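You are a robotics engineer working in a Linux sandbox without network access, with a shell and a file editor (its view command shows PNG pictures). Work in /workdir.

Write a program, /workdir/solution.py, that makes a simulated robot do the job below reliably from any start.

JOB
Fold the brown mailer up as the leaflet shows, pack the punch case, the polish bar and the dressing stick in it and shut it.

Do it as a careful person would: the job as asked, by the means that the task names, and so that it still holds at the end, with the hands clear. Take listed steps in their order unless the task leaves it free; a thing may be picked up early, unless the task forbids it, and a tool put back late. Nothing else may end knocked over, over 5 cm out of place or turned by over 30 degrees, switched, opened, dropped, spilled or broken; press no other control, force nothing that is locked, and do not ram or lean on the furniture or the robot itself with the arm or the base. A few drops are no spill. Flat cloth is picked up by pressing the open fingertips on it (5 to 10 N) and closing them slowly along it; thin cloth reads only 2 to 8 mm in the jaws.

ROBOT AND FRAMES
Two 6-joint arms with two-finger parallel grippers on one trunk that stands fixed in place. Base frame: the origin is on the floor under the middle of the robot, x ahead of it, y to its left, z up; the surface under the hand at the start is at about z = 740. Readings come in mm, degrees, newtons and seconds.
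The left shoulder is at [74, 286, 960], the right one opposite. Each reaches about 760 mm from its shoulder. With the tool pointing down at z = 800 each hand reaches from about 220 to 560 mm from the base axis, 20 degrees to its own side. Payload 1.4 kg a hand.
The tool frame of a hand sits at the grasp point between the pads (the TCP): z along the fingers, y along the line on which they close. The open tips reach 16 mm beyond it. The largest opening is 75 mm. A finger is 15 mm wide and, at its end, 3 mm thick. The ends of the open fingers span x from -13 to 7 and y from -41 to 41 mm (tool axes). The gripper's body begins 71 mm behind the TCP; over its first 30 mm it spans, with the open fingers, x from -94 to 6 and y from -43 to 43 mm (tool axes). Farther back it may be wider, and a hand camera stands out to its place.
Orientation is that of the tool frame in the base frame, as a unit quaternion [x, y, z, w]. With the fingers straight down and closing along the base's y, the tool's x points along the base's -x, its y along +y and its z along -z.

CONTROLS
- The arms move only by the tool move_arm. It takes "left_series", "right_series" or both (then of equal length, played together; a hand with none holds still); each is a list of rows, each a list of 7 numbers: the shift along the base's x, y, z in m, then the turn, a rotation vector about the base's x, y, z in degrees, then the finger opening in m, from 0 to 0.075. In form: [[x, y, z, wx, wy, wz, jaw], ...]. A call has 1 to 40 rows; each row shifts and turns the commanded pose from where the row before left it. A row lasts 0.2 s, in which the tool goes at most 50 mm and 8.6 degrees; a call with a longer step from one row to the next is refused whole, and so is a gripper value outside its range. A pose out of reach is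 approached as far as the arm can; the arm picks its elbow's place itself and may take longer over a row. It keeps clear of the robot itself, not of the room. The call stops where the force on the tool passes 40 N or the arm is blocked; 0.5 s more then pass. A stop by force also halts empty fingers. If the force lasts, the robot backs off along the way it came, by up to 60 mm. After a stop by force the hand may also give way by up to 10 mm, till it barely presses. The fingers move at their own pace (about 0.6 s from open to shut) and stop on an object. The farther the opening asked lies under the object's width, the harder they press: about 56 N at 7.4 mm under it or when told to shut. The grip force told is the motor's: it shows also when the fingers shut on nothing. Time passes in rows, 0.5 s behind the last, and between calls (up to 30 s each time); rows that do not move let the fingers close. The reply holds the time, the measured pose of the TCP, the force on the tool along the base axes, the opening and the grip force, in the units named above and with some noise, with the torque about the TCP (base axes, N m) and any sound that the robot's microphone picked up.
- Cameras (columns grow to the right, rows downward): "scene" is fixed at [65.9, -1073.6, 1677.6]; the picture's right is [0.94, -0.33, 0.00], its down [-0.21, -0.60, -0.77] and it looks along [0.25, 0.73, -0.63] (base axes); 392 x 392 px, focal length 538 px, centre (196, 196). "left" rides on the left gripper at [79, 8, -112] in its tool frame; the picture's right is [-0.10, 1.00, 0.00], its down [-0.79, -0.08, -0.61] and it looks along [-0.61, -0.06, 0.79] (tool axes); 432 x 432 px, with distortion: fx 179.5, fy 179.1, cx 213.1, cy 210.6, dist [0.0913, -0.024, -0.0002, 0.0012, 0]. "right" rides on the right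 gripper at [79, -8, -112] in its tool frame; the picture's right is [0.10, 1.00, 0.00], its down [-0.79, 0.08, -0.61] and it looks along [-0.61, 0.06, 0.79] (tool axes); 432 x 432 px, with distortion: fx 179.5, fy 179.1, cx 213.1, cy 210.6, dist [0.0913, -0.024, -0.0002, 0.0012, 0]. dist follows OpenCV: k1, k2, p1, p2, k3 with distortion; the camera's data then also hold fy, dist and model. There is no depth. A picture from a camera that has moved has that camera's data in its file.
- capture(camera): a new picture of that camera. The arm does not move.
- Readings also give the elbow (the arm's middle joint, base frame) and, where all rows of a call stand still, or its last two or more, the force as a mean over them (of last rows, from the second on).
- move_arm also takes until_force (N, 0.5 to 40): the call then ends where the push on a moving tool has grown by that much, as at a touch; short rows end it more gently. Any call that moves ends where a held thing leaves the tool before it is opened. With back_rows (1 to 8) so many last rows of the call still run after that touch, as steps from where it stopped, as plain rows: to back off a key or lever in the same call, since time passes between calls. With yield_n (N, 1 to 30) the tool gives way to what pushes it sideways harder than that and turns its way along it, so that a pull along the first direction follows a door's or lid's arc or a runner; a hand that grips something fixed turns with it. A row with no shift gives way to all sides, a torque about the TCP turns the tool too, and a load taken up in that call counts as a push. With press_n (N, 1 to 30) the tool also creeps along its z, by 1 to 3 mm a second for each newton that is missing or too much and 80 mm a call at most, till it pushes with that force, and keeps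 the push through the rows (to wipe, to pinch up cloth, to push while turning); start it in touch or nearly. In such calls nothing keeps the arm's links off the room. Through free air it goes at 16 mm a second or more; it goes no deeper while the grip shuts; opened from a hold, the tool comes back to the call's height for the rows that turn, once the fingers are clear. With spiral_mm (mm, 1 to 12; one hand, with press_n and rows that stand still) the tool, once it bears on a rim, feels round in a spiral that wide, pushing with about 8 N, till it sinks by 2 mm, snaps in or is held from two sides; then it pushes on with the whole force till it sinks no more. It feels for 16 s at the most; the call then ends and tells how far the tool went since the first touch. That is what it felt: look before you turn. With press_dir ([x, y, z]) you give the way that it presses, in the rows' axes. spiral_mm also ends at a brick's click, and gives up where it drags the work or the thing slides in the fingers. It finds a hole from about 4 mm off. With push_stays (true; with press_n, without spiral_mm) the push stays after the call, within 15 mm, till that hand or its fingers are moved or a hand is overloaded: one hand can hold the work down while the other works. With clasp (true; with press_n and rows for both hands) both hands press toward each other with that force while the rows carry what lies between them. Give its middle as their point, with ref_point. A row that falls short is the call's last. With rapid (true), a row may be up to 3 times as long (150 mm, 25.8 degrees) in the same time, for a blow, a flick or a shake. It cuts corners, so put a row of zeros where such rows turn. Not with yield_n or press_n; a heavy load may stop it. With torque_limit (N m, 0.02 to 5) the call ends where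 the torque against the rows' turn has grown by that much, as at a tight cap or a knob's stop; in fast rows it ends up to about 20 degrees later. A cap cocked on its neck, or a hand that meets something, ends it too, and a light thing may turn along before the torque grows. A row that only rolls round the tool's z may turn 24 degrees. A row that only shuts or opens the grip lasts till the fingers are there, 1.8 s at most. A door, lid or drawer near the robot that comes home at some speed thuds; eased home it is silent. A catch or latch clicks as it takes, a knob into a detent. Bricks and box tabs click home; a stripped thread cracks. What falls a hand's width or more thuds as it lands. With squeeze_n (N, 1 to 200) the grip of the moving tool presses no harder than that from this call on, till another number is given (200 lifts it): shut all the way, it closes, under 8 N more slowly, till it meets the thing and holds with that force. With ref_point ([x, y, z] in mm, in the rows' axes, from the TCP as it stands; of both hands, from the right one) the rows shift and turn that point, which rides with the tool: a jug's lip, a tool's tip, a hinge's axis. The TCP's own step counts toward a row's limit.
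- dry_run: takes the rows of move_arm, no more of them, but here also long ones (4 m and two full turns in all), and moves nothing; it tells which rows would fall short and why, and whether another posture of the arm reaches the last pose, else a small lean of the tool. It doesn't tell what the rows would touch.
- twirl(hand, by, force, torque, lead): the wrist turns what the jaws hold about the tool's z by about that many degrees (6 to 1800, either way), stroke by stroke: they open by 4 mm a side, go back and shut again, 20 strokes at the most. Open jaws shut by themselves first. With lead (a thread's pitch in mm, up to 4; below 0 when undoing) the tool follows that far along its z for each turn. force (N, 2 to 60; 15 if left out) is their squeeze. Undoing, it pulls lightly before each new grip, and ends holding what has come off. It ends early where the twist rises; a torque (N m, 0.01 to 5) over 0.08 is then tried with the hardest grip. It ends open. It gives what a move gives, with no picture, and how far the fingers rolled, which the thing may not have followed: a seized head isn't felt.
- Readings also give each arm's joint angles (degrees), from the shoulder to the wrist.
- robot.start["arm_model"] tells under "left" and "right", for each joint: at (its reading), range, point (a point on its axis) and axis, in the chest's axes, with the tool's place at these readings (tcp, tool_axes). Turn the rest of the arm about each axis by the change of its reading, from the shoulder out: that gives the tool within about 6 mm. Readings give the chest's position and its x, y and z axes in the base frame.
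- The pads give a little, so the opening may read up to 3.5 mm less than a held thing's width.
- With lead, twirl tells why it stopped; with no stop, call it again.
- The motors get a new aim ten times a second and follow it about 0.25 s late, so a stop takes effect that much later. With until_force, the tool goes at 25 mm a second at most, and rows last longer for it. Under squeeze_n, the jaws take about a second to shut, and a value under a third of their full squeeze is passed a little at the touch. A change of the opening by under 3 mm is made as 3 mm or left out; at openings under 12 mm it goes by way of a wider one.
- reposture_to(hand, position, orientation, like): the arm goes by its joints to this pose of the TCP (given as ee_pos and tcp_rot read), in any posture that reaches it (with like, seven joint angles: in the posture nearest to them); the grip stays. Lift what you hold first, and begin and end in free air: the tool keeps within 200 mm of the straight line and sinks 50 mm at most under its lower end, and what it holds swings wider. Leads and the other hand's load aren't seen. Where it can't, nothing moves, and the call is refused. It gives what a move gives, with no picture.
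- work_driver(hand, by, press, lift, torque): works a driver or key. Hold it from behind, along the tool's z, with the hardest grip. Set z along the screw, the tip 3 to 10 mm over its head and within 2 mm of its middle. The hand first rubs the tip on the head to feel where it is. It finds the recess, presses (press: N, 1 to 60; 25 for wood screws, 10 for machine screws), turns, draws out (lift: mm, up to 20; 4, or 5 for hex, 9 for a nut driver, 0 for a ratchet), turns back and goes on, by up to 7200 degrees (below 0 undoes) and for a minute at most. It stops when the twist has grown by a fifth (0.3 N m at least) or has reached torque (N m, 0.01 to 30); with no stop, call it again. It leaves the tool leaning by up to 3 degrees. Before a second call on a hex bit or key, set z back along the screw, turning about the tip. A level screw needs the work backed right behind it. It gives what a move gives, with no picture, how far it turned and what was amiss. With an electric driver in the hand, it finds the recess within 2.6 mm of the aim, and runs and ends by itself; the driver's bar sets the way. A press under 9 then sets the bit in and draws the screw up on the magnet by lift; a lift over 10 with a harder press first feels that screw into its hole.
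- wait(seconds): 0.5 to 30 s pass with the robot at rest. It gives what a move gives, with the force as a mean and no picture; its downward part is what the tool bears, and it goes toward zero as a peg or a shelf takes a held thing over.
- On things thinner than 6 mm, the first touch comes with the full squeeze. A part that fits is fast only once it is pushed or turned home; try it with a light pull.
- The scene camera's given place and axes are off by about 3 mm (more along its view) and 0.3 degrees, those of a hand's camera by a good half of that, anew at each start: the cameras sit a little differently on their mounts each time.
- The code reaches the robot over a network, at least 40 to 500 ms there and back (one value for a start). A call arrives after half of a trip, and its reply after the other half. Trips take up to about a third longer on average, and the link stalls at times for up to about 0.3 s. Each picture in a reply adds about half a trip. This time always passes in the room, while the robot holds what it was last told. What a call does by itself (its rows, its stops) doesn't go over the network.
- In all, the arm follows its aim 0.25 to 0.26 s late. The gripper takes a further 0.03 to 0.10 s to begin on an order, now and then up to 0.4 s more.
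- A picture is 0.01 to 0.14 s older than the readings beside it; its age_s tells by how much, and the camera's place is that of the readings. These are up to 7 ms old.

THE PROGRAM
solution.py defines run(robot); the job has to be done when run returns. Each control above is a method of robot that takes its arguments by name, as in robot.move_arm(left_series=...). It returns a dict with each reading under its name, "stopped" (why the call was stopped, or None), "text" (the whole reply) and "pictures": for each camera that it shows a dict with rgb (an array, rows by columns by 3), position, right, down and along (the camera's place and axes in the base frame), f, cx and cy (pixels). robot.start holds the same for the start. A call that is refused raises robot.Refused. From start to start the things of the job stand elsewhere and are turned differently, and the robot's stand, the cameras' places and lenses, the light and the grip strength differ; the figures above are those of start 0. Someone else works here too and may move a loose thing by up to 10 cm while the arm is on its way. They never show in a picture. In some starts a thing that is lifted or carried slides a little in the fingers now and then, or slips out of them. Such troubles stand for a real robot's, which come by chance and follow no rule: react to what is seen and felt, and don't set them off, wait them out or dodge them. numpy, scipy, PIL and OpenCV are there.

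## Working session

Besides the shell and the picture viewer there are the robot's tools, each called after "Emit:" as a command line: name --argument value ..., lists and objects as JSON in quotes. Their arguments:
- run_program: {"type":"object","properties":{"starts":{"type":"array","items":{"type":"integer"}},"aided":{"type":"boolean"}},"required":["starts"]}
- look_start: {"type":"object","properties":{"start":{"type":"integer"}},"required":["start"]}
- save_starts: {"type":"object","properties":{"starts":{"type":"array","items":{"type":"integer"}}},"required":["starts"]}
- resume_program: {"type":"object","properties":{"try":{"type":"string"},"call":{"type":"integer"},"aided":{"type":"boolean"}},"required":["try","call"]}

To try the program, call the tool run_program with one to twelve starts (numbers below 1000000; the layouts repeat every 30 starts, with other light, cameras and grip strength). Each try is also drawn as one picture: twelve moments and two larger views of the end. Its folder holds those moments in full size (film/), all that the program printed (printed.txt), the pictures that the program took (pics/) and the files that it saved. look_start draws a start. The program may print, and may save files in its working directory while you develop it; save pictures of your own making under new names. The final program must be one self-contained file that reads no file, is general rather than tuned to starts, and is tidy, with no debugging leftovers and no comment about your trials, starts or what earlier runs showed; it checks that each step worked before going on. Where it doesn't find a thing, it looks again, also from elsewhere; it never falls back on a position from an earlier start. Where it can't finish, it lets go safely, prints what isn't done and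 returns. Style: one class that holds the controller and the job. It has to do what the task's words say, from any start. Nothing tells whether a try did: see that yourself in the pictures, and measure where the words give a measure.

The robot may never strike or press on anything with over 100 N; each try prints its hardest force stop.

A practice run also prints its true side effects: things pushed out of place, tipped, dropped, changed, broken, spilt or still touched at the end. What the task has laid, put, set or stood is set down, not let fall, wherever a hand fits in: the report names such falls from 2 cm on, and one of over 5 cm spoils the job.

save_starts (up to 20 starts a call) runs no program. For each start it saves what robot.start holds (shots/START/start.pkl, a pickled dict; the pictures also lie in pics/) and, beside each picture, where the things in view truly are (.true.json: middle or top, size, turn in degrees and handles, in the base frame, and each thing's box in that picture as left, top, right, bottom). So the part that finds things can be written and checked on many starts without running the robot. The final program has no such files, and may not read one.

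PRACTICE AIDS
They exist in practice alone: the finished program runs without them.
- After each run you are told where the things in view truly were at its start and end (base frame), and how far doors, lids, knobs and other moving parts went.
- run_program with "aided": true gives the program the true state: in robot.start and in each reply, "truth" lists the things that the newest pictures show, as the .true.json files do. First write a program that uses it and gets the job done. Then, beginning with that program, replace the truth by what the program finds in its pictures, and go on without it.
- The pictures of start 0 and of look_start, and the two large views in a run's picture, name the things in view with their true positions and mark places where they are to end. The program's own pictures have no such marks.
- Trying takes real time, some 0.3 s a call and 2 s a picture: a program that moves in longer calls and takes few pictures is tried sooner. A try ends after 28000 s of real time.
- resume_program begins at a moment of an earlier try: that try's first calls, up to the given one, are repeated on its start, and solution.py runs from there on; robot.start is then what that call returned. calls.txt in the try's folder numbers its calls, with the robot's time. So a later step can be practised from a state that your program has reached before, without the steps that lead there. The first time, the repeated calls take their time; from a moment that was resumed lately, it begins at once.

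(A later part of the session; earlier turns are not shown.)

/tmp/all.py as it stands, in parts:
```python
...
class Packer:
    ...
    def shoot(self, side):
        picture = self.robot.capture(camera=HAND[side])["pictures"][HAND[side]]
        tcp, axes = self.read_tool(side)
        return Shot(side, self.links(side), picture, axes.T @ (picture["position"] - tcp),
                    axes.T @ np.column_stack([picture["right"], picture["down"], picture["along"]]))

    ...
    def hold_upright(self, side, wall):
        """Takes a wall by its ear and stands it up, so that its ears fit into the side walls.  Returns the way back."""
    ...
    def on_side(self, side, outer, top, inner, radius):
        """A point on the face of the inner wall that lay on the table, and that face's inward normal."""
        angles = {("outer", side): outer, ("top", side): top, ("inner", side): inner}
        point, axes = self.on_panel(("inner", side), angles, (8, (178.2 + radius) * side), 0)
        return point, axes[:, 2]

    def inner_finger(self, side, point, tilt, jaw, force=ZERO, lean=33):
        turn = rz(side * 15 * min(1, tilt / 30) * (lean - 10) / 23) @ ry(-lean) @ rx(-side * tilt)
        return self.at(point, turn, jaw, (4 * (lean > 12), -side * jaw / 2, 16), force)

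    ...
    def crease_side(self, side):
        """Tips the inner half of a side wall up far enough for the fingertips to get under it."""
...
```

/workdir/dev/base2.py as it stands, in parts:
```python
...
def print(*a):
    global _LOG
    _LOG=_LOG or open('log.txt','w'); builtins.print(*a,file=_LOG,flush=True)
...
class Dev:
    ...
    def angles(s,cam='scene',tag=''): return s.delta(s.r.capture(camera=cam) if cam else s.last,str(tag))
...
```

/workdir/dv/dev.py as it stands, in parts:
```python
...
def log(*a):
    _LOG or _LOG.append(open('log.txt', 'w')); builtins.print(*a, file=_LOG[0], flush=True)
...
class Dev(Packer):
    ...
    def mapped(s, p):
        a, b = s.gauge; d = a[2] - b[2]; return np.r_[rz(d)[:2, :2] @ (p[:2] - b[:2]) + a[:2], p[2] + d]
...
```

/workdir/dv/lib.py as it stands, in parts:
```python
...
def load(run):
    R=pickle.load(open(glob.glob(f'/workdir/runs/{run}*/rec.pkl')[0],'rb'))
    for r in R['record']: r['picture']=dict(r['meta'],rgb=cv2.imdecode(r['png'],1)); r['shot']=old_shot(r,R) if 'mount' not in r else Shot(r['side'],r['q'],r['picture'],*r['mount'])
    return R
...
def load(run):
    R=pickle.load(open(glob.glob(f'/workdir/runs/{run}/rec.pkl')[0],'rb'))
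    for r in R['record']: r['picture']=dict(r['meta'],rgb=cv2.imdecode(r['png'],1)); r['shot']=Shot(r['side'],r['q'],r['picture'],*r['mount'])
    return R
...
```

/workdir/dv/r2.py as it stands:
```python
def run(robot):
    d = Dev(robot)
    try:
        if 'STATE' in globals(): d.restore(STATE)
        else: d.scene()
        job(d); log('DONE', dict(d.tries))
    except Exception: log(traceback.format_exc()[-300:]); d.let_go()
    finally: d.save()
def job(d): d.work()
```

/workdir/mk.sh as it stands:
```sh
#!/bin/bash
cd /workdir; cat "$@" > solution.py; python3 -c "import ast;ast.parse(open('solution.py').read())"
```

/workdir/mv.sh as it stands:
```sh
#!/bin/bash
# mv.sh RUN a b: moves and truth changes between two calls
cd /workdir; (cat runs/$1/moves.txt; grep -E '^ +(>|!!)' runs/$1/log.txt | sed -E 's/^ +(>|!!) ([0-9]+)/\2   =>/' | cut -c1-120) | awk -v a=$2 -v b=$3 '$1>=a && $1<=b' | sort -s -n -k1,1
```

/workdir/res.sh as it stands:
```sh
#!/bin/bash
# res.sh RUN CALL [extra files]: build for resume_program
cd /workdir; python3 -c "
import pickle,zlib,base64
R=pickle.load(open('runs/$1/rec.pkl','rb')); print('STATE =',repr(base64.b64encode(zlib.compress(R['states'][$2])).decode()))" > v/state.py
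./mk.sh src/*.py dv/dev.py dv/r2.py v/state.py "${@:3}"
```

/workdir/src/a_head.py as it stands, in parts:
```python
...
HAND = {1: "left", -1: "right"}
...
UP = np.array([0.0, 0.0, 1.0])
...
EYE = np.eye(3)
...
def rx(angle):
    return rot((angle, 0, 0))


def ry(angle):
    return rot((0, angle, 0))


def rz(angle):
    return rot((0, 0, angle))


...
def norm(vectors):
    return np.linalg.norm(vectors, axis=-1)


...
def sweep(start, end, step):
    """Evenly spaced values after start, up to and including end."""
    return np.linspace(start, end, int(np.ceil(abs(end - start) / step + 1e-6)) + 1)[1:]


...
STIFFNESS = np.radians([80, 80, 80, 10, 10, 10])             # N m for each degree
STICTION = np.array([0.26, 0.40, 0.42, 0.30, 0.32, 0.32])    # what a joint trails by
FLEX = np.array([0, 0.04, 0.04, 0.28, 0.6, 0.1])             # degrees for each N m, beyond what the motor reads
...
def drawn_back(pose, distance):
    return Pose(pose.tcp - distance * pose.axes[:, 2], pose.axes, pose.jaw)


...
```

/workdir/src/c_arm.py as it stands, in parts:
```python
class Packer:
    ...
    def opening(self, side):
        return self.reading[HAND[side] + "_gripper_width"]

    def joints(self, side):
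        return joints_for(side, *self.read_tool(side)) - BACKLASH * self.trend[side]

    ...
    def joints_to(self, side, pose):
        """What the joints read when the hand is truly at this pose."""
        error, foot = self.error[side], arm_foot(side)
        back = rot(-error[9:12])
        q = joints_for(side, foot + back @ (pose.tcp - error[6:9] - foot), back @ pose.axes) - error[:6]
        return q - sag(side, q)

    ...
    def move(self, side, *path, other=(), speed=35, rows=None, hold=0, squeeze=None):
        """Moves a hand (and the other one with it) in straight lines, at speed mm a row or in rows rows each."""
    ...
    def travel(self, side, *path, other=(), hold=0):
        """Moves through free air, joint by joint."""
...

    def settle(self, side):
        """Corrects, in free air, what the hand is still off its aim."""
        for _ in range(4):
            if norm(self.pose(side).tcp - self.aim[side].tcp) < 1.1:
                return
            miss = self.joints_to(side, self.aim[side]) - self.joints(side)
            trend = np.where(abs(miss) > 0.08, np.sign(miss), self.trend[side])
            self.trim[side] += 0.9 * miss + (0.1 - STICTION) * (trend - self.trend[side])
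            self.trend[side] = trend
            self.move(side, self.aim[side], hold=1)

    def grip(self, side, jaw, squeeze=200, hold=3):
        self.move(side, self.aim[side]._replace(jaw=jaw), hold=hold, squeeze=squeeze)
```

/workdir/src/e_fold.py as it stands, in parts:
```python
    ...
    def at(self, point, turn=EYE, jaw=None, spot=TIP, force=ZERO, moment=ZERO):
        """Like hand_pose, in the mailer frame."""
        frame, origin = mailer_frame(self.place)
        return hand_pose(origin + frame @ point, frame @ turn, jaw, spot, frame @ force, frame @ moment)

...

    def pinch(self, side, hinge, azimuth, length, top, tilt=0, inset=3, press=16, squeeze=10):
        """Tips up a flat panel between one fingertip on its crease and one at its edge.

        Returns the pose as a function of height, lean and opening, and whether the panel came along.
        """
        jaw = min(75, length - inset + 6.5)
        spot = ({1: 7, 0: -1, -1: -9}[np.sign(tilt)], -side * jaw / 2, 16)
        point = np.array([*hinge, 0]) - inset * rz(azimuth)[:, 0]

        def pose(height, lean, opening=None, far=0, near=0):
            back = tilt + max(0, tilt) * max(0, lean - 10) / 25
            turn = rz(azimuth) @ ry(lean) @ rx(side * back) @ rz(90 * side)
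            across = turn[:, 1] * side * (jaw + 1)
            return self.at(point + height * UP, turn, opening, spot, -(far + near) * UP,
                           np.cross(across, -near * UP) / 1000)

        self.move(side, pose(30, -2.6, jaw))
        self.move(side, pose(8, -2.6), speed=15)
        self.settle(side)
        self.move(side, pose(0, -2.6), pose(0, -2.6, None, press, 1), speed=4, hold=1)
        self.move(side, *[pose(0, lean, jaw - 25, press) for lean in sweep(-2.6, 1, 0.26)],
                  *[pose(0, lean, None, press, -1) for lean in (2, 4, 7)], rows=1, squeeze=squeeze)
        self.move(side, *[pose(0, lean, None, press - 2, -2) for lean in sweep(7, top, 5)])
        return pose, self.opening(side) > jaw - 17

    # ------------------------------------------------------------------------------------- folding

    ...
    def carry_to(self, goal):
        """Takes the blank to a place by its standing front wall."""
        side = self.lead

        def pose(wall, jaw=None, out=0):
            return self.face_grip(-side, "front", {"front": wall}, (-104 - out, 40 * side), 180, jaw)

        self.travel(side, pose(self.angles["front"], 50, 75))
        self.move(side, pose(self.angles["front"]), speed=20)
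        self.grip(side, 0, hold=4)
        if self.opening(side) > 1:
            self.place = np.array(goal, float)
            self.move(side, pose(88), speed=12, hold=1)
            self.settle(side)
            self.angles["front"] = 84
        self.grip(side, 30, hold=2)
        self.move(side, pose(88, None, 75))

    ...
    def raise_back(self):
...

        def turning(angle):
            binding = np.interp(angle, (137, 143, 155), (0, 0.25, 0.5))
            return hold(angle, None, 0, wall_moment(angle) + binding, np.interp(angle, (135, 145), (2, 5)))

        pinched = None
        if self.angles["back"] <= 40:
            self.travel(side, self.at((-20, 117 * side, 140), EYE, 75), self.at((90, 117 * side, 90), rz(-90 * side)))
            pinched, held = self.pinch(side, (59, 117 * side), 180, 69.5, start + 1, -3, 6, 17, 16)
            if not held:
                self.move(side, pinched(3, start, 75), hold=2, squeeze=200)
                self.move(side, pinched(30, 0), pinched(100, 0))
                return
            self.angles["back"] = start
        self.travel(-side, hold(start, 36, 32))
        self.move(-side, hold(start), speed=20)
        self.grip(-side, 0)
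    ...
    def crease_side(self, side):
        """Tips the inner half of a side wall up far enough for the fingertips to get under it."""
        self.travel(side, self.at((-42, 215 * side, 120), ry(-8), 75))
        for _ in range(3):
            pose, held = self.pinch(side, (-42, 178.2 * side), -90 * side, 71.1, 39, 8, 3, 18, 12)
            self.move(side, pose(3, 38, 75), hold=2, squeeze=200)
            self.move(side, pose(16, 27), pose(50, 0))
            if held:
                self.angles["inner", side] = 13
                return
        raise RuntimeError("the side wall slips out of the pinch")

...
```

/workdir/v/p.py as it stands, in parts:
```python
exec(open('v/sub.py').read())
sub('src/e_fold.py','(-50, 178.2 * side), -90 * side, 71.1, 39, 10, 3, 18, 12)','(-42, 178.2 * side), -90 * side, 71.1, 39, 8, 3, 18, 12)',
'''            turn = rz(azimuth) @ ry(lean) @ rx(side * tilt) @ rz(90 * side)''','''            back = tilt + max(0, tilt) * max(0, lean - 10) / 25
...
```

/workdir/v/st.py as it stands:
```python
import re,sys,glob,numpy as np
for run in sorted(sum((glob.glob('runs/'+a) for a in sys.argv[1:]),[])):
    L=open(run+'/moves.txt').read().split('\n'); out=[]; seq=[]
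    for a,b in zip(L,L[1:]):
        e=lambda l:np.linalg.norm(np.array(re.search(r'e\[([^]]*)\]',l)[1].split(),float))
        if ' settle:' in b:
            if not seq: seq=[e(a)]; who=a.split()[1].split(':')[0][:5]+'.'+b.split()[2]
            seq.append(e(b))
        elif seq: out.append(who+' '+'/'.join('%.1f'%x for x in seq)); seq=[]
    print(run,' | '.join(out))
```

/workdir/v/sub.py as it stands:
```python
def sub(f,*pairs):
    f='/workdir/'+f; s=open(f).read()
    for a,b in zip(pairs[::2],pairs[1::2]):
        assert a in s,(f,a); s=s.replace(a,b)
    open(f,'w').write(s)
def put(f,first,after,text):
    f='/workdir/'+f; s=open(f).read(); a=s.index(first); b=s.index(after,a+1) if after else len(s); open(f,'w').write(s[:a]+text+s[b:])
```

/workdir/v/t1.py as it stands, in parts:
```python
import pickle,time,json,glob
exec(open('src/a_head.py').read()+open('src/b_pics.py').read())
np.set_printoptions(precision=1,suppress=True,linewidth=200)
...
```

```bash
cd /workdir && cat > v/t.py <<'E'
import pickle,numpy as np,glob
np.set_printoptions(precision=2,suppress=True,linewidth=200,floatmode='fixed',sign=' ')
D=sum((pickle.load(open(f,'rb')) for f in glob.glob('runs/095*/id.pkl')),[])
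for S in (0,1):
    for p in 'ABCD':
        E=np.array([d[4] for d in D if d[0]==S and d[1]==p]); print(S,p,len(E),np.sqrt((E[...,:3]**2).sum(-1).mean(0)),'last xy %.2f'%np.sqrt((E[:,-1,:2]**2).sum(-1).mean()))
    E=np.array([d[4] for d in D if d[0]==S])
    for i in (0,1): print(' lead excess',np.array([np.polyfit(E[:,i,9+j],E[:,i,3+j],1)[0] for j in range(6)]),'mean',E[:,i,3:9].mean(0),'sd',E[:,i,3:9].std(0))
E
python3 v/t.py
```

```text
0 A 12 [ 1.61  2.50  2.93  2.14  1.27  1.55  2.08] last xy 1.69
0 B 12 [ 2.53  2.14  2.96  2.44  2.07  1.68  3.03] last xy 1.77
0 C 12 [ 1.60  2.82  3.22  1.70  1.41  1.24  4.32] last xy 1.81
0 D 12 [ 2.07  2.13  1.41  1.28  1.31  1.51  1.40] last xy 0.90
 lead excess [-0.02  0.04  0.04  0.05  0.04  0.03] mean [ 0.03 -0.13  0.17 -0.07 -0.00  0.03] sd [ 0.19  0.23  0.42  0.35  0.18  0.24]
 lead excess [ 0.08 -0.10  0.18  0.04  0.11  0.20] mean [ 0.06 -0.19  0.37 -0.08 -0.02  0.08] sd [ 0.17  0.25  0.36  0.35  0.18  0.28]
1 A 12 [ 2.23  2.00  2.73  1.46  1.27  1.30  1.86] last xy 1.52
1 B 12 [ 2.38  1.95  1.62  1.32  1.48  1.26  2.36] last xy 1.28
1 C 12 [ 2.00  1.99  2.50  1.86  1.58  1.74  3.86] last xy 1.89
1 D 12 [ 1.83  2.18  1.52  1.45  1.60  1.25  1.51] last xy 1.12
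 lead excess [-0.14  0.06 -0.12 -0.05 -0.01 -0.05] mean [ 0.00 -0.10  0.14 -0.08  0.01  0.08] sd [ 0.28  0.26  0.39  0.24  0.17  0.26]
 lead excess [-0.02 -0.11  0.06 -0.03  0.07  0.10] mean [ 0.04 -0.23  0.12  0.07 -0.01  0.07] sd [ 0.18  0.27  0.46  0.42  0.17  0.20]/workdir/v/t.py:8: RankWarning: Polyfit may be poorly conditioned
  for i in (0,1): print(' lead excess',np.array([np.polyfit(E[:,i,9+j],E[:,i,3+j],1)[0] for j in range(6)]),'mean',E[:,i,3:9].mean(0),'sd',E[:,i,3:9].std(0))
/workdir/v/t.py:8: RankWarning: Polyfit may be poorly conditioned
  for i in (0,1): print(' lead excess',np.array([np.polyfit(E[:,i,9+j],E[:,i,3+j],1)[0] for j in range(6)]),'mean',E[:,i,3:9].mean(0),'sd',E[:,i,3:9].std(0))
/workdir/v/t.py:8: RankWarning: Polyfit may be poorly conditioned
  for i in (0,1): print(' lead excess',np.array([np.polyfit(E[:,i,9+j],E[:,i,3+j],1)[0] for j in range(6)]),'mean',E[:,i,3:9].mean(0),'sd',E[:,i,3:9].std(0))
/workdir/v/t.py:8: RankWarning: Polyfit may be poorly conditioned
  for i in (0,1): print(' lead excess',np.array([np.polyfit(E[:,i,9+j],E[:,i,3+j],1)[0] for j in range(6)]),'mean',E[:,i,3:9].mean(0),'sd',E[:,i,3:9].std(0))
/workdir/v/t.py:8: RankWarning: Polyfit may be poorly conditioned
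  for i in (0,1): print(' lead excess',np.array([np.polyfit(E[:,i,9+j],E[:,i,3+j],1)[0] for j in range(6)]),'mean',E[:,i,3:9].mean(0),'sd',E[:,i,3:9].std(0))
/workdir/v/t.py:8: RankWarning: Polyfit may be poorly conditioned
  for i in (0,1): print(' lead excess',np.array([np.polyfit(E[:,i,9+j],E[:,i,3+j],1)[0] for j in range(6)]),'mean',E[:,i,3:9].mean(0),'sd',E[:,i,3:9].std(0))
```

```bash
cd /workdir && python3 - <<'E'
exec(open('v/sub.py').read())
put('src/c_arm.py','    def settle(self, side):','    def grip(self','''    def settle(self, side):
        """Corrects, in free air, what the hand is off its aim, coming up to it anew each time."""
        aim = self.aim[side]
        for _ in range(3):
            if norm(self.pose(side).tcp - aim.tcp) > 1.5:
                self.trim[side] += 0.7 * (self.joints_to(side, aim) - self.joints(side))
                self.move(side, *[drawn_back(aim, distance) for distance in (6, 6, 3, 0)], rows=1, hold=1)

''')
sub('src/a_head.py','[0.26, 0.40, 0.42, 0.30, 0.32, 0.32]','[0.20, 0.40, 0.28, 0.26, 0.26, 0.22]')
sub('src/e_fold.py','''speed=12, hold=1)
            self.settle(side)
            self.angles["front"] = 84''','''speed=12, hold=1)
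            self.angles["front"] = 84''')
E
grep -n -A12 "def settle" src/c_arm.py
cat > v/j.py <<'E'
def trial(self, side, lean0, near0, press, squeeze, D, inset=6, tilt=-3, top=11, y=117):
    hinge, azimuth, length = (59, y*side), 180, 69.5
    jaw = min(75, length - inset + 6.5); shut = length - inset - 1.5
    point = np.array([*hinge, 0]) - inset * rz(azimuth)[:, 0]
    def pose(height, lean, opening=None, far=0, near=0, span=jaw, drag=0):
        turn = rz(azimuth) @ ry(lean) @ rx(side * tilt) @ rz(90 * side)
        across = turn[:, 1] * side * (span + 1)
        spot = ({1: 7, 0: -1, -1: -9}[np.sign(tilt)], -side * span / 2, 16)
        return self.at(point + height * UP, turn, opening, spot, -(far + near) * UP + drag * rz(azimuth)[:, 0], np.cross(across, -near * UP) / 1000)
    out=[]
    def note(): out.append(f"j{self.opening(side):.1f}/{self.reading[HAND[side]+'_gripper_force']:.0f} b{self.robot.angles['back']:.1f} x{self.robot.place[0]-x0:.0f} F{self.reading[HAND[side]+'_force'][2]:.0f}")
    self.move(side, pose(30, -2.6, jaw), squeeze=200); self.shoot(side); self.place=self.mapped(self.robot.place); x0=self.robot.place[0]
    self.move(side, pose(10, lean0), speed=15); self.settle(side)
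    self.move(side, pose(0, lean0), pose(0, lean0, None, press, near0), speed=4, hold=1)
    self.move(side, *[pose(0, lean0, jaw - 25, press, 0, shut, D)]*5, rows=1, squeeze=squeeze); note()
    self.move(side, *[pose(0, lean, None, press, 0, shut, D) for lean in sweep(lean0, 1, 0.5)], rows=1)
    self.move(side, *[pose(0, lean, None, press, -2, shut, D) for lean in (2, 4, 7, top)], rows=1); note()
    self.move(side, self.aim[side], hold=10); note()
    self.move(side, pose(0, 2, None, press, 0, shut), pose(2, 0, 75), rows=3, hold=2)
    log((lean0, near0, press, squeeze, D, inset, tilt), ' | '.join(out))
def job(d):
    side=d.lead; d.travel(side, d.at((-20, 117 * side, 140), EYE, 75), d.at((90, 117 * side, 90), rz(-90 * side)))
    for a in [(-2.6,1,17,12,4),(-2.6,0,22,12,4),(-2.6,0,22,16,4),(-2.6,0,22,9,4),(-2,0,22,12,4),(-1,0,22,12,4),(-3.5,0,22,12,4),(-2.6,0,22,12,7),(-2.6,0,22,12,4,6,3),(-2.6,0,22,12,0),(-2.6,0,22,12,2),(-2.6,0,17,12,6),(-4.5,0,22,12,5)]: trial(d, side, *a)
E
./res.sh 089_start1 306 v/j.py
```

```text
116:    def settle(self, side):
117-        """Corrects, in free air, what the hand is off its aim, coming up to it anew each time."""
118-        aim = self.aim[side]
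119-        for _ in range(3):
120-            if norm(self.pose(side).tcp - aim.tcp) > 1.5:
121-                self.trim[side] += 0.7 * (self.joints_to(side, aim) - self.joints(side))
122-                self.move(side, *[drawn_back(aim, distance) for distance in (6, 6, 3, 0)], rows=1, hold=1)
123-
124-    def grip(self, side, jaw, squeeze=200, hold=3):
125-        self.move(side, self.aim[side]._replace(jaw=jaw), hold=hold, squeeze=squeeze)
126-
```

Emit:
resume_program --try "089_start1" --call 306 --aided true

```text
start 1: the program ran to its end; ended at 700 s after 130 calls; force stops 0; side effects: none; picture: runs/096_start1/film.png
truly, at the start (base frame, mm): brown mailer middle [345.0, 160.0, 741.0], turned -102.0 degrees; punch case middle [586.0, 430.0, 748.0], turned 37.0 degrees; brown mailer inside top [349.0, 159.0, 743.0], turned -102.0 degrees; polish bar middle [291.0, -225.0, 748.0], turned 131.0 degrees; dressing stick middle [383.0, -233.0, 748.0], turned 87.0 degrees; brown mailer right inner wall middle [303.0, -50.0, 741.0], turned to 0.0 degrees (shut 90.0, open 0.0); brown mailer right wall top middle [311.0, -12.0, 741.0], turned to 0.0 degrees (shut 90.0, open 0.0); brown mailer right outer wall middle [318.0, 27.0, 741.0], turned to -0.0 degrees (shut 90.0, open 0.0); brown mailer right front ear middle [229.0, 60.0, 741.0], turned to -0.0 degrees (shut 90.0, open 0.0); brown mailer left front ear middle [277.0, 297.0, 741.0], turned to -0.0 degrees (shut 90.0, open 0.0); brown mailer right back ear middle [413.0, 22.0, 741.0], turned to 0.0 degrees (shut 90.0, open 0.0); brown mailer left outer wall middle [372.0, 292.0, 741.0], turned to -0.0 degrees (shut 90.0, open 0.0); brown mailer front wall middle [252.0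, 179.0, 741.0], turned to -0.0 degrees (shut 90.0, open 0.0); brown mailer left wall top middle [380.0, 331.0, 741.0], turned to 0.0 degrees (shut 90.0, open 0.0); brown mailer left back ear middle [462.0, 260.0, 741.0], turned to 0.0 degrees (shut 90.0, open 0.0); brown mailer left inner wall middle [388.0, 369.0, 741.0], turned to 0.0 degrees (shut 90.0, open 0.0)
truly, at the end (base frame, mm): brown mailer middle [351.0, 54.0, 741.0], turned -102.0 degrees; punch case middle [529.0, 413.0, 748.0], turned 37.0 degrees; brown mailer inside top [355.0, 53.0, 743.0], turned -102.0 degrees; polish bar middle [277.0, -342.0, 748.0], turned 132.0 degrees; dressing stick middle [497.0, -253.0, 748.0], turned 81.0 degrees; brown mailer left back ear middle [468.0, 153.0, 742.0], turned to 0.0 degrees (shut 90.0, open 0.0); brown mailer left lid wing middle [560.0, 127.0, 742.0], turned to 0.9 degrees (shut 90.0, open 0.0); brown mailer left outer wall middle [379.0, 186.0, 742.0], turned to 0.0 degrees (shut 90.0, open 0.0); brown mailer left wall top middle [387.0, 225.0, 742.0], turned to -0.1 degrees (shut 90.0, open 0.0); brown mailer back wall middle [444.0, 34.0, 741.0], turned to -0.0 degrees (shut 90.0, open 0.0); brown mailer left inner wall middle [395.0, 264.0, 742.0], turned to 0.1 degrees (shut 90.0, open 0.0); brown mailer lid middle [536.0, 15.0, 742.0], turned to 0.0 degrees (shut 90.0, open 0.0); brown mailer left front ear middle [312.0, 187.0, 776.0], turned to -0.7 degrees (shut 90.0, open 0.0); brown mailer front wall middle [287.0, 68.0, 777.0], turned to 80.2 degrees (shut 90.0, open 0.0); brown mailer right inner wall middle [306.0, -155.0, 742.0], turned to 0.0 degrees (shut 90.0, open 0.0); brown mailer tuck flap middle [624.0, -4.0, 742.0], turned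 to 0.0 degrees (shut 90.0, open 0.0)
truly, parts that move: brown mailer right inner wall turns from 90 (shut) to 0 (open) degrees: 0 at the start, 0 to 0.1 on the way, 0 at the end; brown mailer right wall top turns from 90 (shut) to 0 (open) degrees: 0 at the start, -0.1 to 0 on the way, -0.1 at the end; brown mailer right outer wall turns from 90 (shut) to 0 (open) degrees: -0 at the start, -0 to -0 on the way, 0 at the end; brown mailer right front ear turns from 90 (shut) to 0 (open) degrees: -0 at the start, -0.9 to -0 on the way, -0.9 at the end; brown mailer left front ear turns from 90 (shut) to 0 (open) degrees: -0 at the start, -0.8 to -0 on the way, -0.7 at the end; brown mailer right back ear turns from 90 (shut) to 0 (open) degrees: 0 at the start, 0 to 0.1 on the way, 0.1 at the end; brown mailer left outer wall turns from 90 (shut) to 0 (open) degrees: -0 at the start, -0 to 0.2 on the way, 0 at the end; brown mailer front wall turns from 90 (shut) to 0 (open) degrees: -0 at the start, -0 to 81.8 on the way, 80.2 at the end
```

```bash
cd /workdir && grep -v '^   >' runs/096_start1/log.txt | cut -c1-150;  python3 v/st.py '096*'
```

```text
(-2.6, 1, 17, 12, 4, 6, -3) j58.4/14 b0.1 x1 F17 | j58.3/13 b13.2 x0 F16 | j58.3/12 b13.2 x0 F14
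(-2.6, 0, 22, 12, 4, 6, -3) j60.4/9 b0.1 x1 F20 | j60.3/8 b13.1 x1 F19 | j60.3/9 b13.1 x1 F19
(-2.6, 0, 22, 16, 4, 6, -3) j63.0/11 b0.1 x1 F20 | j62.9/11 b13.3 x0 F19 | j62.9/10 b13.3 x0 F18
(-2.6, 0, 22, 9, 4, 6, -3) j63.5/8 b0.1 x0 F19 | j63.4/7 b13.2 x0 F18 | j63.4/7 b13.2 x0 F18
(-2, 0, 22, 12, 4, 6, -3) j61.7/15 b0.1 x0 F20 | j61.6/15 b12.8 x0 F20 | j61.6/14 b12.8 x0 F20
(-1, 0, 22, 12, 4, 6, -3) j62.3/12 b0.4 x0 F21 | j62.3/11 b12.5 x0 F19 | j62.1/11 b12.5 x0 F19
(-3.5, 0, 22, 12, 4, 6, -3) j62.1/14 b0.1 x1 F21 | j62.1/14 b13.7 x1 F20 | j62.1/13 b13.7 x1 F19
(-2.6, 0, 22, 12, 7, 6, -3) j62.5/15 b0.5 x2 F21 | j62.4/15 b13.4 x1 F19 | j62.4/14 b13.4 x1 F19
(-2.6, 0, 22, 12, 4, 6, 3) j63.9/14 b0.7 x1 F20 | j63.8/13 b13.8 x1 F20 | j63.7/13 b13.9 x1 F20
(-2.6, 0, 22, 12, 0, 6, -3) j61.5/14 b0.1 x1 F21 | j61.4/13 b13.7 x1 F20 | j61.3/13 b13.7 x1 F18
(-2.6, 0, 22, 12, 2, 6, -3) j63.4/14 b0.3 x2 F21 | j63.4/14 b14.1 x2 F18 | j63.2/13 b14.1 x2 F19
(-2.6, 0, 17, 12, 6, 6, -3) j61.0/15 b0.1 x1 F16 | j60.4/12 b12.8 x-2 F15 | j60.4/12 b12.8 x-2 F15
(-4.5, 0, 22, 12, 5, 6, -3) j53.4/12 b0.1 x2 F20 | j45.6/0 b0.1 x2 F18 | j45.5/0 b0.1 x2 F18
DONE {'slide the punch case': 1, 'slide the dressing stick': 1, 'slide the polish bar': 3, 'take the blank to where I crease the front wall': 2, 'crea
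runs/096_start1 trial.l 5.5/0.5 | trial.l 1.5/2.1/1.1 | trial.l 1.9/1.2 | trial.l 2.1/0.5 | trial.l 3.0/0.7 | trial.l 3.5/2.2/1.1 | trial.l 2.2/1.2 | trial.l 3.0/0.8 | trial.l 1.7/1.1 | trial.l 1.7/1.3
```

```bash
cd /workdir && python3 - <<'E'
exec(open('v/sub.py').read())
put('src/e_fold.py','    def pinch(self','    # ------------------------------------------------------------------------------------- folding','''    def pinch(self, side, hinge, azimuth, length, top, tilt=0, inset=3):
        """Tips up a flat panel between one fingertip on its crease and one at its edge.

        Only friction holds the first fingertip, so it presses hard and the hand draws toward the crease.
        Returns the pose as a function of height, lean and opening, and whether the panel came along.
        """
        inward, shut = rz(azimuth)[:, 0], length - inset - 1.5
        point, wide = np.array([*hinge, 0]) - inset * inward, min(75, shut + 8)

        def pose(height, lean, jaw=None, span=wide, press=0, draw=0, lift=0):
            back = tilt + max(0, tilt) * max(0, lean - 10) / 25
            turn = rz(azimuth) @ ry(lean) @ rx(side * back) @ rz(90 * side)
            spot = ({1: 7, 0: -1, -1: -9}[np.sign(tilt)], -side * span / 2, 16)
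            return self.at(point + height * UP, turn, jaw, spot, draw * inward - press * UP,
                           np.cross(turn[:, 1] * side * span, lift * UP) / 1000)

        def pinching(lean):
            return pose(0, lean, shut - 17, shut, np.interp(lean, (15, 45), (22, 15)),
                        np.interp(lean, (15, 35), (4.5, 0)), np.interp(lean, (0, 7), (0, 2.5)))

        self.move(side, pose(30, -2.2, wide))
        self.move(side, pose(8, -2.2), speed=15)
        self.settle(side)
        self.move(side, pose(0, -2.2), pose(0, -2.2, None, wide, 22), speed=4, hold=1)
        self.move(side, *map(pinching, [-2.2] * 4 + [*sweep(-2.2, 1, 0.5), 2, 4, 7]), rows=1, squeeze=12)
        self.move(side, *map(pinching, sweep(7, top, 5)))
        return pose, self.reading[HAND[side] + "_gripper_force"] > 4

''')
sub('src/e_fold.py','start + 1, -3, 6, 17, 16)','start + 1, -3, 6)','39, 8, 3, 18, 12)','39, 8)')
E
./mv.sh 089_start23 384 403; echo; ./mv.sh 089_start23 519 526; echo;  ./mv.sh 089_start4 389 394
```

```text
384 crease_side:1144 r at[-34 -218 51] e[-2.1 -1.7 -2.9] r[0 0 0] F[3 2 -2] j75.1/0
384   => rbaea=78
385 roll_side:1116 r at[9 -270 60] e[0.9 -4.3 1.1] r[0 0 0] F[-3 1 1] j0.0/36
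386 hold_upright:1058 l at[12 96 104] e[-3.3 -0.2 -5.9] r[0 0 0] F[-2 3 2] j40.0/0
386   => back=76
387 hold_upright:1059 l at[41 96 52] e[-2.4 -0.7 -4.2] r[0 0 0] F[-3 1 0] j40.0/0
388 grip:726 l at[41 96 52] e[-0.2 -1.9 -4.4] r[0 0 0] F[-1 1 2] j2.6/14
388   => lbaea=90
389 hold_upright:1061 l at[22 96 40] e[4. -1.9 -0.7] r[-1 -1 1] F[2 -2 3] j2.6/13
389   => back=92
390 grip:726 l at[22 96 40] e[4. -1.6 -0.7] r[-1 -1 1] F[2 1 2] j2.2/55
391 lift_side:1092 r at[9 -262 7] e[-0.8 -4.1 0.5] r[0 0 0] F[1 0 1] j0.0/37
392 lift_side:1093 r at[9 -238 6] e[1.1 -5.1 1.1] r[0 0 -1] F[1 -2 -1] j0.0/36
393 lift_side:1094 r at[12 -102 127] e[-2.4 -0.6 0.6] r[0 1 0] F[0 0 0] j0.0/36
393   => m=[394  10   2]
394 lift_side:1096 r at[21 -128 102] e[-4.5 -2. -1.1] r[0 1 0] F[1 1 2] j75.1/0
394   => rto=11
395 lift_side:1097 r at[13 -76 46] e[-12.3 -14.1 -10.7] r[-2 2 0] F[-1 -2 2] j52.9/0
396 roll_side:1121 r at[12 -96 20] e[-10.7 -9.8 -7.3] r[-1 2 0] F[0 2 -2] j11.1/0
397 grip:726 r at[12 -96 20] e[-8.3 -7. -6.7] r[0 2 -1] F[1 2 0] j2.2/55
397   => rbaea=83
398 grip:726 r at[12 -96 20] e[-8.2 -6.9 -6.6] r[0 2 -1] F[1 2 1] j2.2/55
399 grip:726 r at[12 -96 20] e[-8.2 -6.9 -6.6] r[0 2 -1] F[0 2 0] j2.2/55
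400 roll_side:1132 r at[17 -80 63] e[-11.3 -10.7 -12. ] r[-2 2 0] F[0 1 2] j66.2/0
400   => rbaea=78
401 grip:726 r at[17 -80 63] e[-12.1 -10.7 -12.7] r[-2 2 0] F[1 0 1] j75.1/0
402 roll_side:1135 r at[-39 -134 126] e[-0.4 -1.5 0.9] r[0 0 0] F[5 0 -1] j75.1/0
403 roll_side:1136 l at[-19 96 84] e[-0.6 1.2 -6. ] r[0 0 1] F[4 -4 -1] j40.0/0
403   => back=80 lbaea=80

519 lift_side:1092 r at[9 -262 7] e[-1.4 -4.5 1.7] r[0 0 -1] F[0 1 1] j0.0/41
520 lift_side:1093 r at[9 -238 6] e[-1. -3.1 2. ] r[0 0 0] F[4 -3 -3] j0.0/41
521 lift_side:1094 r at[12 -102 127] e[-2.1 -2.1 2.4] r[0 0 0] F[5 0 -1] j0.0/41
521   => m=[396  12   3]
522 lift_side:1096 r at[21 -128 102] e[-5.7 -2.7 -0.9] r[0 1 0] F[-1 0 1] j74.7/0
522   => rou=3
523 lift_side:1097 r at[13 -76 46] e[-12.7 -14.7 -11.4] r[-2 3 0] F[-2 -2 0] j52.9/0
524 roll_side:1121 r at[12 -96 20] e[-9.7 -10. -5.8] r[-1 2 0] F[2 2 0] j10.7/0
524   => rin=16
525 grip:726 r at[12 -96 20] e[-7.7 -6. -4.6] r[0 2 0] F[0 1 -1] j1.9/55
526 grip:726 r at[12 -96 20] e[-7.7 -5.9 -4.6] r[0 2 0] F[1 0 0] j1.9/55

389 grip:726 l at[22 96 40] e[8.5 -3. 3.7] r[-1 -2 0] F[2 -1 1] j2.3/51
390 lift_side:1092 r at[9 -262 7] e[-3.9 2.5 -1.9] r[0 0 -1] F[-1 0 1] j0.0/39
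391 lift_side:1093 r at[9 -238 6] e[-2.6 0.1 -3.3] r[0 0 -1] F[2 -2 -1] j0.0/39
391   => rin=16
392 lift_side:1094 r at[12 -102 127] e[-1.5 1.9 -3.3] r[0 0 -1] F[2 -1 -1] j0.0/39
392   => rbaea=88 rou=80 rto=7 rin=26
393 lift_side:1096 r at[21 -128 102] e[-4.7 3.8 -2.2] r[0 0 0] F[0 0 2] j74.9/0
393   => rou=83 rin=23 m=[389  -5  -2]
394 lift_side:1097 r at[13 -76 46] e[0.9 0.3 -3.5] r[-1 -1 -1] F[-1 -2 1] j53.6/0
394   => rfrea=94 rou=90 rto=64 rin=65
```

```bash
cd /workdir && cat > v/j.py <<'E'
def job(d):
    d.SNAP=('lift_side',); d.SNAPCAM=(-1,0); side=-1; self=d
    self.crease_side(side)
    self.travel(side, self.inner_finger(side, (8, 270 * side, 60), 50, 0, lean=10))
    release = self.hold_upright(-side, "back")
    def lift_side(self):
        def pose(stage, radius, lean=33, clear=4, jaw=0):
            point, inward = self.on_side(side, *stage, radius)
            return self.inner_finger(side, point - clear * inward, 50, jaw, inward, lean)
        stages = [(3, 2, 18), (15, 5, 20), (30, 7, 22), (45, 8, 22), (65, 8, 22), (80, 8, 22)]
        self.move(side, self.inner_finger(side, (8, 262 * side, 7), 50, 0, lean=10), speed=20)
        self.move(side, self.inner_finger(side, (8, 238 * side, 6), 50, 0, lean=10), speed=8)
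        for p in list(map(pose, stages, np.linspace(55, 44, 6), np.linspace(10, 33, 6)))[:2]: self.move(side, p, speed=12)
    lift_side(d)
E
./res.sh 089_start23 373 v/j.py
```

```text
(no output)
```

Emit:
resume_program --try "089_start23" --call 373 --aided true

```text
start 23: the program ran to its end; ended at 622 s after 27 calls; force stops 0; side effects: parcel left back ear is still touched; parcel right inner is still touched; picture: runs/097_start23/film.png
truly, at the start (base frame, mm): brown mailer middle [328.0, 20.0, 741.0], turned -76.0 degrees; punch case middle [575.0, 348.0, 748.0], turned -52.0 degrees; brown mailer inside top [332.0, 21.0, 743.0], turned -76.0 degrees; polish bar middle [562.0, -131.0, 748.0], turned 6.0 degrees; dressing stick middle [358.0, -294.0, 748.0], turned -150.0 degrees; brown mailer right outer wall middle [360.0, -111.0, 741.0], turned to -0.0 degrees (shut 90.0, open 0.0); brown mailer right front ear middle [265.0, -120.0, 741.0], turned to -0.0 degrees (shut 90.0, open 0.0); brown mailer right wall top middle [369.0, -150.0, 741.0], turned to 0.0 degrees (shut 90.0, open 0.0); brown mailer right inner wall middle [378.0, -188.0, 741.0], turned to 0.0 degrees (shut 90.0, open 0.0); brown mailer left outer wall middle [296.0, 152.0, 741.0], turned to -0.0 degrees (shut 90.0, open 0.0); brown mailer left wall top middle [287.0, 190.0, 741.0], turned to 0.0 degrees (shut 90.0, open 0.0); brown mailer left inner wall middle [278.0, 228.0, 741.0], turned to 0.0 degrees (shut 90.0, open 0.0); brown mailer right back ear middle [448.0, -76.0, 741.0], turned to 0.0 degrees (shut 90.0, open 0.0); brown mailer front wall middle [235.0, -2.0, 741.0], turned to -0.0 degrees (shut 90.0, open 0.0); brown mailer left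 front ear middle [208.0, 116.0, 741.0], turned to -0.0 degrees (shut 90.0, open 0.0); brown mailer left back ear middle [391.0, 160.0, 741.0], turned to 0.0 degrees (shut 90.0, open 0.0)
truly, at the end (base frame, mm): brown mailer middle [401.0, 8.0, 744.0], turned -88.0 degrees; punch case middle [488.0, 387.0, 748.0], turned -57.0 degrees; brown mailer inside top [405.0, 8.0, 745.0], turned -88.0 degrees; polish bar middle [544.0, -320.0, 748.0], turned -13.0 degrees; dressing stick middle [362.0, -360.0, 748.0], turned -161.0 degrees; brown mailer left back ear middle [429.0, 104.0, 776.0], turned to 90.7 degrees (shut 90.0, open 0.0); brown mailer right inner wall middle [407.0, -192.0, 781.0], turned to 35.0 degrees (shut 90.0, open 0.0); brown mailer left front ear middle [359.0, 104.0, 780.0], turned to 86.9 degrees (shut 90.0, open 0.0); brown mailer left outer wall middle [396.0, 143.0, 742.0], turned to 1.3 degrees (shut 90.0, open 0.0); brown mailer right wall top middle [407.0, -166.0, 752.0], turned to 11.8 degrees (shut 90.0, open 0.0); brown mailer left wall top middle [395.0, 183.0, 742.0], turned to -0.1 degrees (shut 90.0, open 0.0); brown mailer left lid wing middle [453.0, 127.0, 872.0], turned to -5.2 degrees (shut 90.0, open 0.0); brown mailer back wall middle [458.0, 11.0, 781.0], turned to 92.0 degrees (shut 90.0, open 0.0); brown mailer right outer wall middle [405.0, -127.0, 748.0], turned to 2.6 degrees (shut 90.0, open 0.0); brown mailer front wall middle [336.0, 7.0, 779.0], turned to 81.1 degrees (shut 90.0, open 0.0); brown mailer left inner wall middle [394.0, 222.0, 742.0], turned to 0.0 degrees (shut 90.0, open 0.0)
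truly, parts that move: brown mailer right outer wall turns from 90 (shut) to 0 (open) degrees: -0 at the start, -0.9 to 2.6 on the way, 2.6 at the end; brown mailer right front ear turns from 90 (shut) to 0 (open) degrees: -0 at the start, -4.3 to 162.6 on the way, 85.2 at the end; brown mailer right wall top turns from 90 (shut) to 0 (open) degrees: 0 at the start, -1.7 to 11.8 on the way, 11.8 at the end; brown mailer right inner wall turns from 90 (shut) to 0 (open) degrees: 0 at the start, 0 to 40.5 on the way, 35 at the end; brown mailer left outer wall turns from 90 (shut) to 0 (open) degrees: -0 at the start, -0.1 to 1.3 on the way, 1.3 at the end; brown mailer left wall top turns from 90 (shut) to 0 (open) degrees: 0 at the start, -0.2 to 0 on the way, -0.1 at the end; brown mailer left inner wall turns from 90 (shut) to 0 (open) degrees: 0 at the start, 0 to 0.2 on the way, 0 at the end; brown mailer right back ear turns from 90 (shut) to 0 (open) degrees: 0 at the start, -27.5 to 149 on the way, 77.6 at the end
```

```bash
cd /workdir && python3 mont.py 097_start23 right last=4 c=106,150,326,370 s=1.5 k=4 o=v/b.png; python3 mont.py 097_start23 scene last=4 c=110,110,275,275 s=2 k=4 o=v/c.png; python3 -c "
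import cv2,numpy as np; cv2.imwrite('v/a.png',np.vstack([cv2.imread('v/b.png'),cv2.imread('v/c.png')]))"; ./mv.sh 097_start23 373 420
```

```text
runs/097_start23 (330, 1320, 3)
runs/097_start23 (330, 1320, 3)
374 crease_side:1139 r at[-42 -215 120] e[-0.8 -3. 0. ] r[0 0 0] F[-3 -2 0] j75.1/0
374   => front=82 back=70
375 pinch:876 r at[-34 -219 30] e[1.1 -1.7 1.2] r[0 -1 0] F[0 0 2] j75.1/0
376 pinch:877 r at[-34 -219 8] e[-0.9 -3.2 1.4] r[0 0 0] F[-1 1 2] j75.1/0
377 settle:720 r at[-34 -219 8] e[0.4 -0.4 -0.3] r[0 0 0] F[-1 0 2] j75.1/0
378 pinch:879 r at[-34 -219 0] e[-2.7 -3.6 -2.3] r[-1 1 0] F[1 1 21] j74.7/0
379 pinch:880 r at[-34 -214 5] e[-2.7 -2.8 -1.7] r[0 1 0] F[-1 -5 23] j69.9/15
379   => rin=10
380 pinch:881 r at[-34 -206 23] e[-1.4 -2.1 2. ] r[0 -1 -1] F[-4 -4 19] j63.6/10
380   => rbaea=85 rin=40
381 crease_side:1142 r at[-34 -209 28] e[0.5 -3.2 0.7] r[-1 0 0] F[1 2 0] j74.7/0
381   => rin=11 m=[401   9   1]
382 crease_side:1143 r at[-34 -218 51] e[-0.4 -0.2 -0.1] r[0 0 0] F[-1 1 0] j75.1/0
382   => rbaea=78
383 job:1584 r at[9 -270 60] e[-1.1 -2. 0.4] r[0 0 0] F[5 -1 -1] j0.0/37
384 hold_upright:1057 l at[12 96 104] e[-1.9 0.4 -5.8] r[0 1 1] F[1 0 3] j40.0/0
384   => back=78
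385 hold_upright:1058 l at[41 96 52] e[-3.9 -2.1 -2.6] r[0 1 1] F[-3 3 1] j40.0/0
386 grip:723 l at[41 96 52] e[-1.9 -3. -3.5] r[0 0 0] F[-1 0 0] j2.6/14
386   => lbaea=90
387 hold_upright:1060 l at[22 96 40] e[3.1 -2.2 -0.9] r[-1 -1 1] F[3 -2 4] j2.6/14
387   => back=92
388 grip:723 l at[22 96 40] e[3. -2.2 -0.8] r[-1 -1 1] F[2 0 1] j2.2/55
389 lift_side:1591 r at[9 -262 7] e[-1.4 -2.6 -0. ] r[0 0 0] F[-2 0 2] j0.0/37
392 lift_side:1592 r at[9 -238 6] e[1. -5.3 1.2] r[0 -1 -1] F[-3 1 1] j0.0/37
392   => rin=16
395 lift_side:1593 r at[9 -231 23] e[2. -5. 2.] r[0 0 -1] F[4 -3 -4] j0.0/37
395   => rto=5 rin=24
398 lift_side:1593 r at[13 -220 54] e[-3.2 -1.6 0.2] r[0 1 0] F[6 -3 -5] j0.0/37
398   => rou=3 rto=12 rin=35
```

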